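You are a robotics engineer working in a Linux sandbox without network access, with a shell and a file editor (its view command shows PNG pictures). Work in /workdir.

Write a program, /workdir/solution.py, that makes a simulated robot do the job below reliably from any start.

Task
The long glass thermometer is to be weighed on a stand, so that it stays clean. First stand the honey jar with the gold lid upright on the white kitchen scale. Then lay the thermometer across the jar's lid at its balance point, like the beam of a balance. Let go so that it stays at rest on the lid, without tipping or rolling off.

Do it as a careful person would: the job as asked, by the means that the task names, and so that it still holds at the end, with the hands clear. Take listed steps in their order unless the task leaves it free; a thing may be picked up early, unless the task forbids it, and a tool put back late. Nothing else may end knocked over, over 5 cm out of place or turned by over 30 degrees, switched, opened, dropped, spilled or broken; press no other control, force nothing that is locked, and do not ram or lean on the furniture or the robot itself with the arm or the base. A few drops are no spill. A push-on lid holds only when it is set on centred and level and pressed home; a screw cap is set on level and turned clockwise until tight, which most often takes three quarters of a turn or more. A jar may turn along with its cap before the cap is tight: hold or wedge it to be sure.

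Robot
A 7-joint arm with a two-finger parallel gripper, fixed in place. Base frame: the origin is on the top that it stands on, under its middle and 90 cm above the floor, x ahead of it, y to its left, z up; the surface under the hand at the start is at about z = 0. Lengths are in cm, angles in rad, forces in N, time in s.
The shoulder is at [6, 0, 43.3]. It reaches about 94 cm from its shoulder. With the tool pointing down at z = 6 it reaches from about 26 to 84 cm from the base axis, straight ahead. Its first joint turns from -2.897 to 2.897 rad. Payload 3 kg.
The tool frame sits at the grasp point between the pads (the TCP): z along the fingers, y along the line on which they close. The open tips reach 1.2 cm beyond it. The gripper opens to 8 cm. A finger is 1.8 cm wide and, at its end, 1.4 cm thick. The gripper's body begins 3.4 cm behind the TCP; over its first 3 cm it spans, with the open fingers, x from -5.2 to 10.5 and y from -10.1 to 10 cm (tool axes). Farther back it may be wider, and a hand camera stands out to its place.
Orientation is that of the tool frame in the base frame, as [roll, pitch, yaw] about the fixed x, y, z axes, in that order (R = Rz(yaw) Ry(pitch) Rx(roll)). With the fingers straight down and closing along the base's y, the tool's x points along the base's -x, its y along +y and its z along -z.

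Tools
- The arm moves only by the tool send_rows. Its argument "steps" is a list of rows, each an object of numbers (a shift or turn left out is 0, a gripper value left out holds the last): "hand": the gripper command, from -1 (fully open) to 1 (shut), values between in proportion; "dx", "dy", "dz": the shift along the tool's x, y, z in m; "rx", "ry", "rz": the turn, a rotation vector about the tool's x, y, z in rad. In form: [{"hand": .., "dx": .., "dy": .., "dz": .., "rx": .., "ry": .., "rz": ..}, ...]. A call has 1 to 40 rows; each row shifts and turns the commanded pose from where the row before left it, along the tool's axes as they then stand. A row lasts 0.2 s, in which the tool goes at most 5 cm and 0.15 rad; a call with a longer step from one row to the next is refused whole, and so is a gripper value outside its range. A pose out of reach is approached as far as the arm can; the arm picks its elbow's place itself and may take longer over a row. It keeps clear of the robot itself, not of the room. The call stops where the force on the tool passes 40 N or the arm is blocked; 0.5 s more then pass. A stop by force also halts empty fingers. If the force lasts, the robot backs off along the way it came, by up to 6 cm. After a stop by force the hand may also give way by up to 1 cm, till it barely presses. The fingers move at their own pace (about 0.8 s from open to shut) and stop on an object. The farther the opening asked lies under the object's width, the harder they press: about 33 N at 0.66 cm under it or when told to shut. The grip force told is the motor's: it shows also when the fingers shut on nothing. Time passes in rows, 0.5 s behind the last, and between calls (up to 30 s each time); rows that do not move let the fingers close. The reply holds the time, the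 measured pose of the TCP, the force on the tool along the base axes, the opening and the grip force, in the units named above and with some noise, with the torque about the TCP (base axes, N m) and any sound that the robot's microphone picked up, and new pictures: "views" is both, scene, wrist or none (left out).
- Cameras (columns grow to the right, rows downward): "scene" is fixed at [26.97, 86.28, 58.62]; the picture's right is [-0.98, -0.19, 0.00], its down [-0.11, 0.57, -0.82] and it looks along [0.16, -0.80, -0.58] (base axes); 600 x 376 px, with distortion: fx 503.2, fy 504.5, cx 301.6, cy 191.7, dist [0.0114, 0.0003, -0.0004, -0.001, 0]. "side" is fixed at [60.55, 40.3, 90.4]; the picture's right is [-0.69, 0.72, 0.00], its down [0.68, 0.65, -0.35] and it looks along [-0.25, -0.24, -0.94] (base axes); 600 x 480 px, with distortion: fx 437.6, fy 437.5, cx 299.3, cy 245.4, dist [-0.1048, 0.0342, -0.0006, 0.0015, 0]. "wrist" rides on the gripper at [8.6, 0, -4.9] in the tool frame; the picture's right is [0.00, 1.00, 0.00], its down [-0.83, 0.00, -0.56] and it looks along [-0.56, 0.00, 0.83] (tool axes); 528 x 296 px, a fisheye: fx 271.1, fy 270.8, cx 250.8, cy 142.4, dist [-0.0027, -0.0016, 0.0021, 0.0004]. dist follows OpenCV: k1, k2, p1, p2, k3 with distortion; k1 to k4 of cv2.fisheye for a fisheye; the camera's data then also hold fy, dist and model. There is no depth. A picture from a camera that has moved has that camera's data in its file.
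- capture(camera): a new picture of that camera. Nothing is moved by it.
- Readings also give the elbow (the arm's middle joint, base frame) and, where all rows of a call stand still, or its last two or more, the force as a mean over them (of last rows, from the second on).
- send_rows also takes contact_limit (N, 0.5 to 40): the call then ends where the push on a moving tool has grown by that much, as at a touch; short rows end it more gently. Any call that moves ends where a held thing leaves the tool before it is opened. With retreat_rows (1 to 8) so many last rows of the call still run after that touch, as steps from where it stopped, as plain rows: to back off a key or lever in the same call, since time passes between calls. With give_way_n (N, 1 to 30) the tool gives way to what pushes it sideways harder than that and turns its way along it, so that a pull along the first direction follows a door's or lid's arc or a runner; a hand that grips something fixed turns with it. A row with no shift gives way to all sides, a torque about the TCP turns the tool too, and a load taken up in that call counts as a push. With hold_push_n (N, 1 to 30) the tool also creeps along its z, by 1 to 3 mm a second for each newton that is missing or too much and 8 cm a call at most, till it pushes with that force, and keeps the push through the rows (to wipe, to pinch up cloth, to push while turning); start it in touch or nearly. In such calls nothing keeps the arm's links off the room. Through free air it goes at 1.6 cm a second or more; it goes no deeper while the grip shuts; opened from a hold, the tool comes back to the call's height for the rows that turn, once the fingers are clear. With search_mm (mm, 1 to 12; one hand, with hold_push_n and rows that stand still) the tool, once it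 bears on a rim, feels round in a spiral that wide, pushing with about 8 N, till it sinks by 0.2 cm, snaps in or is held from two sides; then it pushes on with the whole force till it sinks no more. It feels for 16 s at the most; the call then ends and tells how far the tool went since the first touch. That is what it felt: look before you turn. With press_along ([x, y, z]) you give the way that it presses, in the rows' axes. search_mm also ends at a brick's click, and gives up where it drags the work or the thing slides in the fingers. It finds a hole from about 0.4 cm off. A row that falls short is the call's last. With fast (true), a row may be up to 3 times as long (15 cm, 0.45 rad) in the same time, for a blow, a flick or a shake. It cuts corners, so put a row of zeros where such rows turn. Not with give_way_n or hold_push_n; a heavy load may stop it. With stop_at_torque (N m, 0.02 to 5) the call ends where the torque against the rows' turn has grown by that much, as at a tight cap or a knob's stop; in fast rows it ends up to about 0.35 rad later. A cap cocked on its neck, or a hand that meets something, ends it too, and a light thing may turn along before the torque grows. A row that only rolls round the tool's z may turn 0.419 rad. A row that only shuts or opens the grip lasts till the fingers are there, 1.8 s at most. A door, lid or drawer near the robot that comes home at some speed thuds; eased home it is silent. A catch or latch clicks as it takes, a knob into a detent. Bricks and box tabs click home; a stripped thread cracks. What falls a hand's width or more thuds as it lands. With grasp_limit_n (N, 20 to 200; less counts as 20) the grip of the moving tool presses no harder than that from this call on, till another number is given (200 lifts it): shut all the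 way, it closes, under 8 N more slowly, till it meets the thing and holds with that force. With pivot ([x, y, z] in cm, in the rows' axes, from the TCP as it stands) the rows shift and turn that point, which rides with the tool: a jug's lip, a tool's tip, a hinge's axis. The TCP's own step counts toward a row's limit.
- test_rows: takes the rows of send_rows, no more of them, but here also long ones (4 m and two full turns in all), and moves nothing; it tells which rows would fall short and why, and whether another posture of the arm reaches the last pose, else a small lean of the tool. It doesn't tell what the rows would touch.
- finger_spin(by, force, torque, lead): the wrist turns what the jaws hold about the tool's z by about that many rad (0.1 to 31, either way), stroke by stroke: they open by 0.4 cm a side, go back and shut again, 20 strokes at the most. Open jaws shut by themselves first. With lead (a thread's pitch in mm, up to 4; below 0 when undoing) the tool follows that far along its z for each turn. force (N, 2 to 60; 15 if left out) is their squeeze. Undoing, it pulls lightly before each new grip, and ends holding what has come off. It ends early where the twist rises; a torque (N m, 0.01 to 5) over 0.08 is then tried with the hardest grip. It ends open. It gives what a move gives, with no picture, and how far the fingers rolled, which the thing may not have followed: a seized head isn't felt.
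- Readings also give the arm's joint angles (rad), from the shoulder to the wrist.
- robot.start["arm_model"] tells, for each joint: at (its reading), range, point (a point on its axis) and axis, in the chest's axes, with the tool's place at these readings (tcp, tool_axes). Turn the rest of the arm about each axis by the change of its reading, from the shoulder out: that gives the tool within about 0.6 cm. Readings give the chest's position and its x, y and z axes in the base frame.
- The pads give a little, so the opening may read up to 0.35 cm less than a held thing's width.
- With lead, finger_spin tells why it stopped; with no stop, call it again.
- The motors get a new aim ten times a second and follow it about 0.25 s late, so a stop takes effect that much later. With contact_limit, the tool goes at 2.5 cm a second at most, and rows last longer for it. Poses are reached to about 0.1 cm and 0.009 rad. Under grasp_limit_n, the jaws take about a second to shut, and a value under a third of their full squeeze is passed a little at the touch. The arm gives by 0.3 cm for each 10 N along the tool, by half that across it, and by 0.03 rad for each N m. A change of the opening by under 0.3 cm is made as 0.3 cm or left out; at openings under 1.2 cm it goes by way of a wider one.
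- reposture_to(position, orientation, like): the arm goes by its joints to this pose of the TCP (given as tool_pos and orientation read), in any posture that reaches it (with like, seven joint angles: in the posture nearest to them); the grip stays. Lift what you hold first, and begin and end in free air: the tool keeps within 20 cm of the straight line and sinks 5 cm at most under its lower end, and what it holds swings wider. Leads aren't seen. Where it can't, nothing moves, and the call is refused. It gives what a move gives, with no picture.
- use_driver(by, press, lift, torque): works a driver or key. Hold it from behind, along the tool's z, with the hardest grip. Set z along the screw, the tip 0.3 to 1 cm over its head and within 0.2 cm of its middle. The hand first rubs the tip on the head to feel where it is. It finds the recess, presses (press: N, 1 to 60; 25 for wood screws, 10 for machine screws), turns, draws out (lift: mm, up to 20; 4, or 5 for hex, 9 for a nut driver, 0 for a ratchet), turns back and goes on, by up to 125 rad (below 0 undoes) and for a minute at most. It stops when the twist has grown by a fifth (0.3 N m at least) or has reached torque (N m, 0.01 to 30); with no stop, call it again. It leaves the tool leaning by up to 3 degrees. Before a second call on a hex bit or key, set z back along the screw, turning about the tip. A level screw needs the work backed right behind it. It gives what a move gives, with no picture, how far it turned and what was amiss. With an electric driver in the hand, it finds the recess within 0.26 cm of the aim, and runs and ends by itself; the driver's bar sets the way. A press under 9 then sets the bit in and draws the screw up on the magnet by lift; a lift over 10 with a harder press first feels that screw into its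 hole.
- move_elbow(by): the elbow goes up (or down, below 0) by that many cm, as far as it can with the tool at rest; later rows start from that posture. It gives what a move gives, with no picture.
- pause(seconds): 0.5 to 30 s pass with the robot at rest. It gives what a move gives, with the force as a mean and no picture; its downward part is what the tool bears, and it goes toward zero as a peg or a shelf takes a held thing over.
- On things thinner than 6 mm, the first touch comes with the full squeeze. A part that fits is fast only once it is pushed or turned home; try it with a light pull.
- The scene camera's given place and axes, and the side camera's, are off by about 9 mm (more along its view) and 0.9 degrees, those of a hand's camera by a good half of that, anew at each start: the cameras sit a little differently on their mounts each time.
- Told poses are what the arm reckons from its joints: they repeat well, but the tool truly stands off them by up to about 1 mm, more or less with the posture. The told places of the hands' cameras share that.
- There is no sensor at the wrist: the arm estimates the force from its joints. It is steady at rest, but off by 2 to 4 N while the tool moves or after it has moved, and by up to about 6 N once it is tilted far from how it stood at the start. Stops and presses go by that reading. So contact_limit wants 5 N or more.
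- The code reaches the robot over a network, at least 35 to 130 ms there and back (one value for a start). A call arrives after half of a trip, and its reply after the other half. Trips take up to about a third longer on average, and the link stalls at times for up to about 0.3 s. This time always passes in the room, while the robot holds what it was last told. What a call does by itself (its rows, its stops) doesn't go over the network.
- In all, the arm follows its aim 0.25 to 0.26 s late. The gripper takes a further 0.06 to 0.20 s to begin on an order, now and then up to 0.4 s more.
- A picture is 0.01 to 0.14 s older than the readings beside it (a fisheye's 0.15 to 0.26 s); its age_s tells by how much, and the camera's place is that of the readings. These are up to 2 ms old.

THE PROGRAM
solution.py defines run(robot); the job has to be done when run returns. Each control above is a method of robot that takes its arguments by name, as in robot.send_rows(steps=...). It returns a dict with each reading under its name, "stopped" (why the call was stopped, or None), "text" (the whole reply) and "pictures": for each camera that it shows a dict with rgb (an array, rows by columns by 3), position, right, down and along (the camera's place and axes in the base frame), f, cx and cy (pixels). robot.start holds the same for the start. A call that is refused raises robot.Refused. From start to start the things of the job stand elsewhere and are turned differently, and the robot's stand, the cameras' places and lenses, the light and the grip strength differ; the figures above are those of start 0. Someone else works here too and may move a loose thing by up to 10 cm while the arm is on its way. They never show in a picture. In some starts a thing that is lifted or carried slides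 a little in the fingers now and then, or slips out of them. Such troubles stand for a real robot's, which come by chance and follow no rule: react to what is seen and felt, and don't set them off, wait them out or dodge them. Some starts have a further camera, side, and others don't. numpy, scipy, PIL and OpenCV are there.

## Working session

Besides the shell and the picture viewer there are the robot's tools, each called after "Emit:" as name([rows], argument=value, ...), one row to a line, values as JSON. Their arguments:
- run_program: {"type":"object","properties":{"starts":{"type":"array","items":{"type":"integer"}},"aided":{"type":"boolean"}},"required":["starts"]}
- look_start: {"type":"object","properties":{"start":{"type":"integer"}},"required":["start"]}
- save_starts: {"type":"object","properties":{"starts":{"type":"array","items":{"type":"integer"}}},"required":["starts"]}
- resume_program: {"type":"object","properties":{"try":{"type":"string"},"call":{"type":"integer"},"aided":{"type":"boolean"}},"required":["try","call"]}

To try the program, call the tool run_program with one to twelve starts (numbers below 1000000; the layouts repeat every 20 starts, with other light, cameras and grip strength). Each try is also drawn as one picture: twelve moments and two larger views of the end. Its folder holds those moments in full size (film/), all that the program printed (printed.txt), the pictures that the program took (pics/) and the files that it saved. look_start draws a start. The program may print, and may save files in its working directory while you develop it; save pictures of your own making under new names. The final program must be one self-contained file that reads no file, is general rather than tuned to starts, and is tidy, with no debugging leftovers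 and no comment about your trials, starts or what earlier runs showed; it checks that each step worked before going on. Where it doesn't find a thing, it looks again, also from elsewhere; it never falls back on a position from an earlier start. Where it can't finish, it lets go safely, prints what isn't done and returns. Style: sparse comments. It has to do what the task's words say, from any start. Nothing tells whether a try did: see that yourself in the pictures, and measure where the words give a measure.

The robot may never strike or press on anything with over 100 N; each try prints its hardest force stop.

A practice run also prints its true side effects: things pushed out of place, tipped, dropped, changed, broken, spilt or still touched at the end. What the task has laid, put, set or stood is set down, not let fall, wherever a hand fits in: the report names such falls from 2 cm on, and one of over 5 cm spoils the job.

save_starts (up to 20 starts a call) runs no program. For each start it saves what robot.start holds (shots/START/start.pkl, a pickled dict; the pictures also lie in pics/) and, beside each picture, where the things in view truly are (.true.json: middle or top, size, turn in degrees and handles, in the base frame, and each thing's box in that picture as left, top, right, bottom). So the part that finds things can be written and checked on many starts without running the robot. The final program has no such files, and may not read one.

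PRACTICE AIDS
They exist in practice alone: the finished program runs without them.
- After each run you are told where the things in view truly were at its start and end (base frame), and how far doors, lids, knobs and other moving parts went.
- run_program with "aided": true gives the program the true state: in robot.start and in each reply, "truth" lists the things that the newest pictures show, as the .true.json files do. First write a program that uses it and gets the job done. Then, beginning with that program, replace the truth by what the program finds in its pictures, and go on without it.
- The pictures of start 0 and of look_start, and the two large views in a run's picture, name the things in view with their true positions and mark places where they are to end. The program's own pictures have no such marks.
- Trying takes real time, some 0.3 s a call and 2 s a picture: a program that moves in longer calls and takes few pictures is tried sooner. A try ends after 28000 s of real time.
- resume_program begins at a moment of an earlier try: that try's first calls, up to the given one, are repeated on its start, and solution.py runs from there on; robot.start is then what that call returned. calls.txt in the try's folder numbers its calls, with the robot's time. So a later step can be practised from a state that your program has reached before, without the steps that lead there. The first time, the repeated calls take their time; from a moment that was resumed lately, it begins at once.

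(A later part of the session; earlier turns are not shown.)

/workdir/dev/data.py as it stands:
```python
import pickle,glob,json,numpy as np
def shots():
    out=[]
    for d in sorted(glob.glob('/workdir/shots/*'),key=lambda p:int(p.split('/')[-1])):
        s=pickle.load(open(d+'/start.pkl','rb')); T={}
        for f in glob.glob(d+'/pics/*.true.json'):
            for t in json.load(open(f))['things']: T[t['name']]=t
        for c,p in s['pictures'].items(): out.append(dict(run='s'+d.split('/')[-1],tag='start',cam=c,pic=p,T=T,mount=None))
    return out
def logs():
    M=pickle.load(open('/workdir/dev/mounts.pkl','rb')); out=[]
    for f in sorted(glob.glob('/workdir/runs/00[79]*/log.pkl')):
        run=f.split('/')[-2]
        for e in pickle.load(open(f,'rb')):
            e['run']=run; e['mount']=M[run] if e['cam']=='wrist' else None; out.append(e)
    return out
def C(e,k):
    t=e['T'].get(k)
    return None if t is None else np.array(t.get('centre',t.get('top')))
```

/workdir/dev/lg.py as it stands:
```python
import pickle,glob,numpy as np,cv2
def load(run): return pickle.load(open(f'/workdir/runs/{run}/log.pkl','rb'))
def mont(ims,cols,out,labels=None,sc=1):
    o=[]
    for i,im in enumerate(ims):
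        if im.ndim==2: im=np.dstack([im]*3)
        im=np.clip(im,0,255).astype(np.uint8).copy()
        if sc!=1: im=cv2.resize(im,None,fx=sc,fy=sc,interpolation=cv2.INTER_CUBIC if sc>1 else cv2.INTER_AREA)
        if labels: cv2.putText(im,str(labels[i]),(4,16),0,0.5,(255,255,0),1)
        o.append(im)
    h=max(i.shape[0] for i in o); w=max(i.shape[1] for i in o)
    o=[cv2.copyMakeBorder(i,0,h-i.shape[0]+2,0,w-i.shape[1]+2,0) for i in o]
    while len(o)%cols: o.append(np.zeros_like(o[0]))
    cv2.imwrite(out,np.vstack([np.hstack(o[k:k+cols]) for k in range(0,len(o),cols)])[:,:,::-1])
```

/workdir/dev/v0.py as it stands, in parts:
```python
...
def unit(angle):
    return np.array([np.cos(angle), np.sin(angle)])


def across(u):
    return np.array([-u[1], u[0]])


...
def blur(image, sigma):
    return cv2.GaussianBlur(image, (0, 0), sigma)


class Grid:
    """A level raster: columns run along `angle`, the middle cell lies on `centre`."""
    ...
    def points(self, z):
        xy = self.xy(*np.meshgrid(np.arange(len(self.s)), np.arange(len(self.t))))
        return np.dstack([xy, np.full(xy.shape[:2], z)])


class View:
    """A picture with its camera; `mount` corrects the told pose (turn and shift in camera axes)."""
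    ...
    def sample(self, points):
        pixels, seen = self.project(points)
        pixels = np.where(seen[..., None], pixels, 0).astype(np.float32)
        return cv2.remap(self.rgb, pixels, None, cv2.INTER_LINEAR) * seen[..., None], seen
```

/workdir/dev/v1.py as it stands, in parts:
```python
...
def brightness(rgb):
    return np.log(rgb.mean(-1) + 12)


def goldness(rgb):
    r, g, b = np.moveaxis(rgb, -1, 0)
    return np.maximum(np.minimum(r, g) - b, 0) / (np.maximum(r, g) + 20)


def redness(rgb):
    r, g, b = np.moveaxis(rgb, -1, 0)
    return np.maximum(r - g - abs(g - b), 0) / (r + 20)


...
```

View /workdir/dev/a.png

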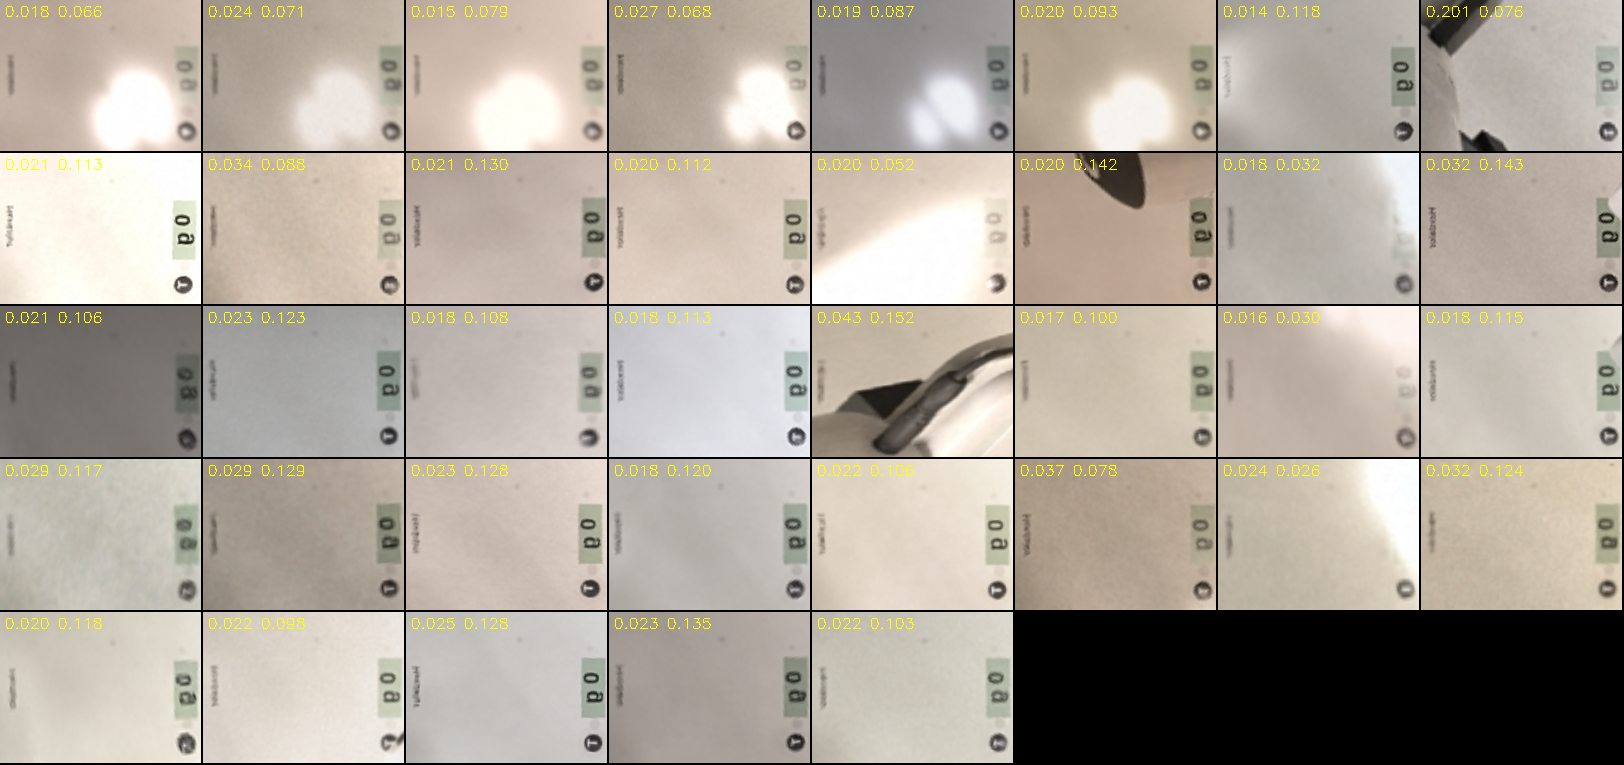

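View /workdir/dev/b.png

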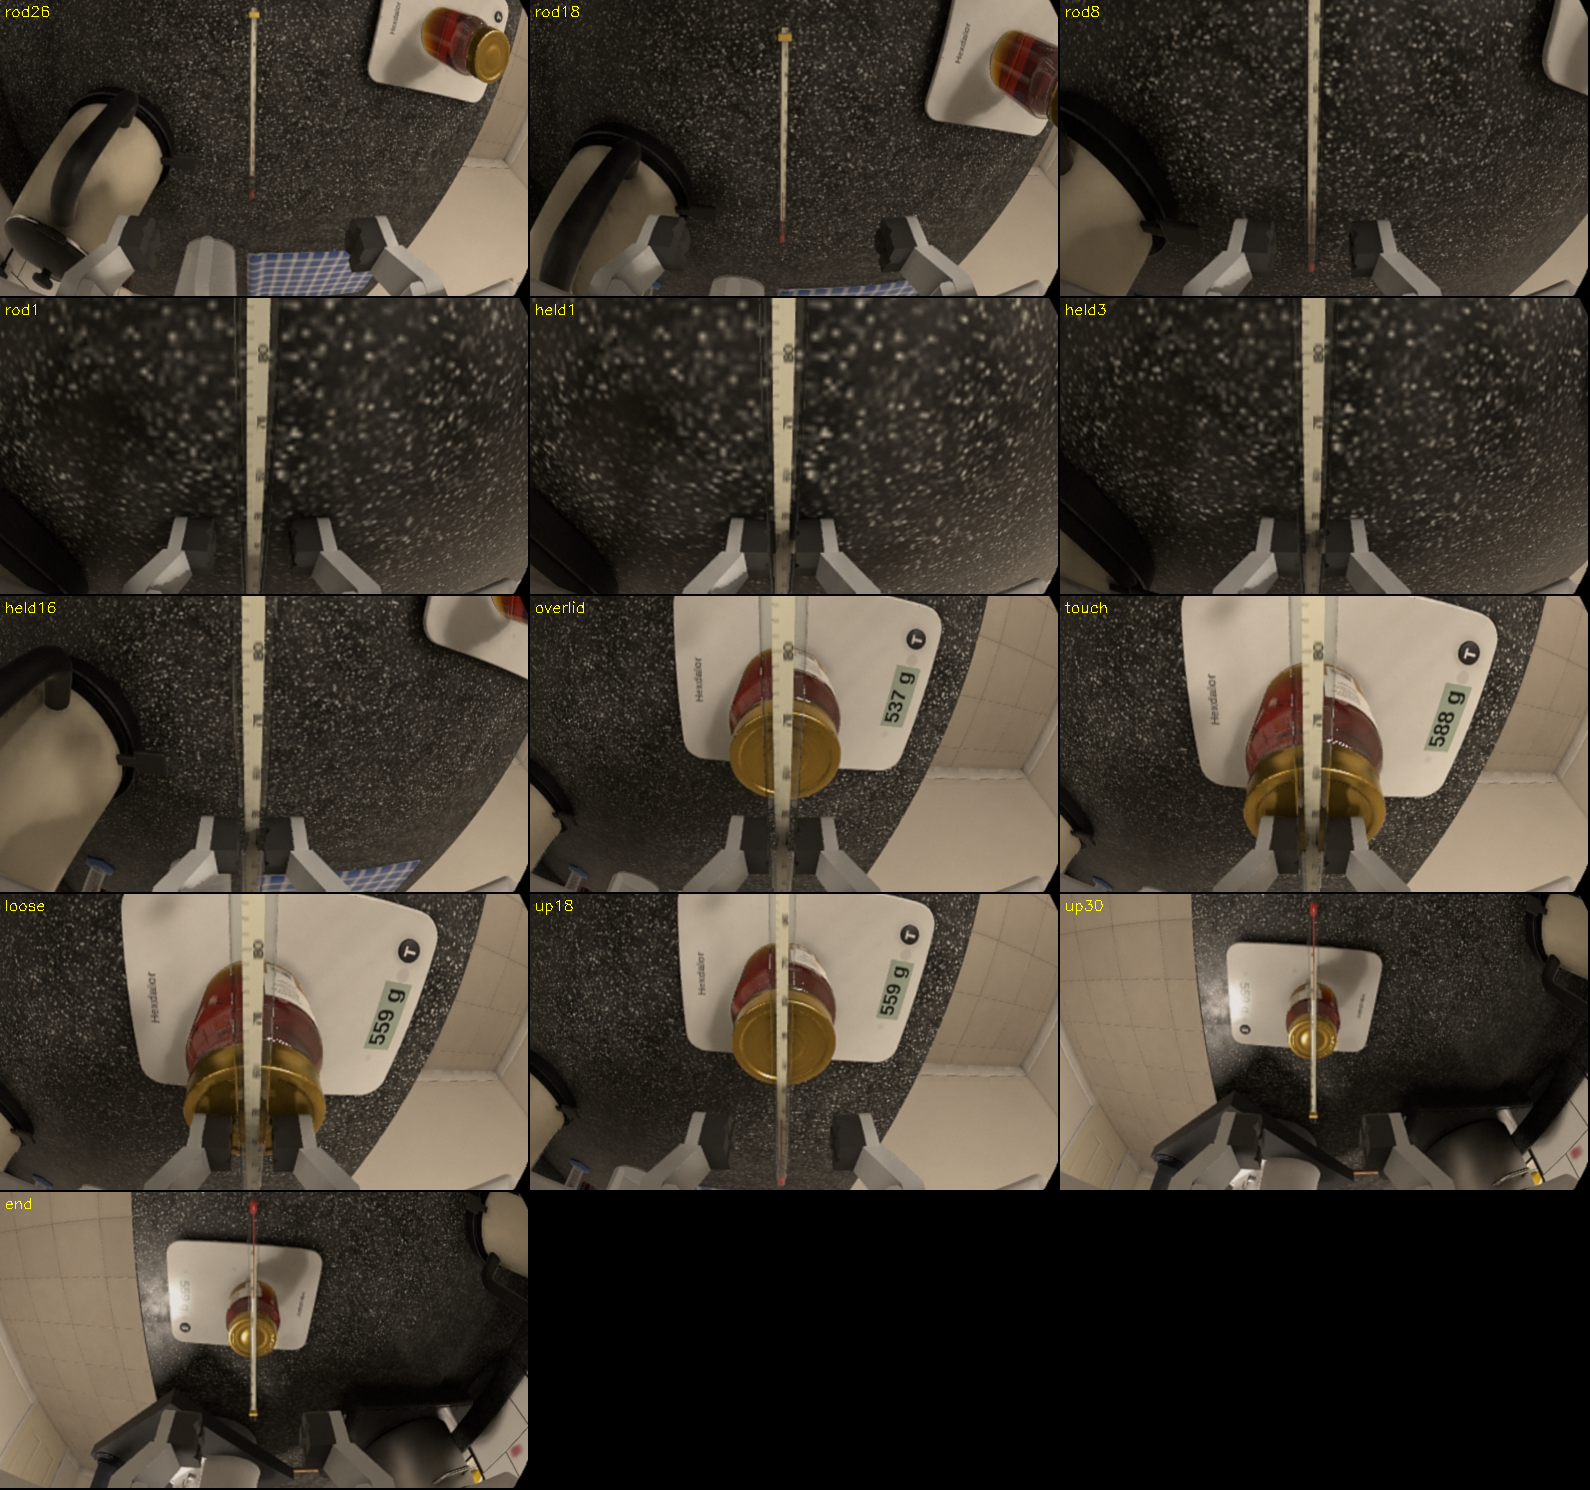

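```bash
cd /workdir/dev && cat > t11.py <<'EOF'
from v2 import *
from data import *
from lg import mont
TH='lab thermometer'
L=logs()
def profile(v,xy,ang):
    g=Grid(xy,16,0.2,0.05,ang); rgb,seen=v.sample(g.points(0.55))
    light=brightness(rgb).mean(0)[None]
    return (blur(light,2)-blur(light,10))[0], blur(redness(rgb).mean(0)[None],4)[0], blur(goldness(rgb).mean(0)[None],4)[0], cv2.erode(seen.all(0)[None].astype(np.uint8),np.ones((1,21)))[0]>0, g.s
W=[e for e in L if e['cam']=='wrist']; ims=[];lab=[]
for a,b in zip(W,W[1:]):
    if a['tag']=='rod8' and b['tag']=='rod1':
        mv=C(b,TH)-C(a,TH); u=unit(np.radians(a['T'][TH]['yaw']))
        if abs(mv[:2]@across(u))>0.5: continue
        im=np.full((200,660,3),255,np.uint8)
        for e,w in((a,1),(b,2)):
            m,r,g,seen,s=profile(View(e['pic'],e['mount']),C(a,TH),np.radians(a['T'][TH]['yaw']))
            for y,c in((m*2-0.15,(0,0,0) if w==1 else (0,0,255)),(r,(255,0,0)),(g,(200,160,0))):
                cv2.polylines(im,[np.c_[(s+16)*20,120-y*250][seen].astype(int)],False,c,w)
        ims.append(im); lab.append(a['run']+' moved %.1f'%(mv[:2]@u))
mont(ims,2,'b.png',lab)
EOF
python t11.py
```

```text
(no output)
```

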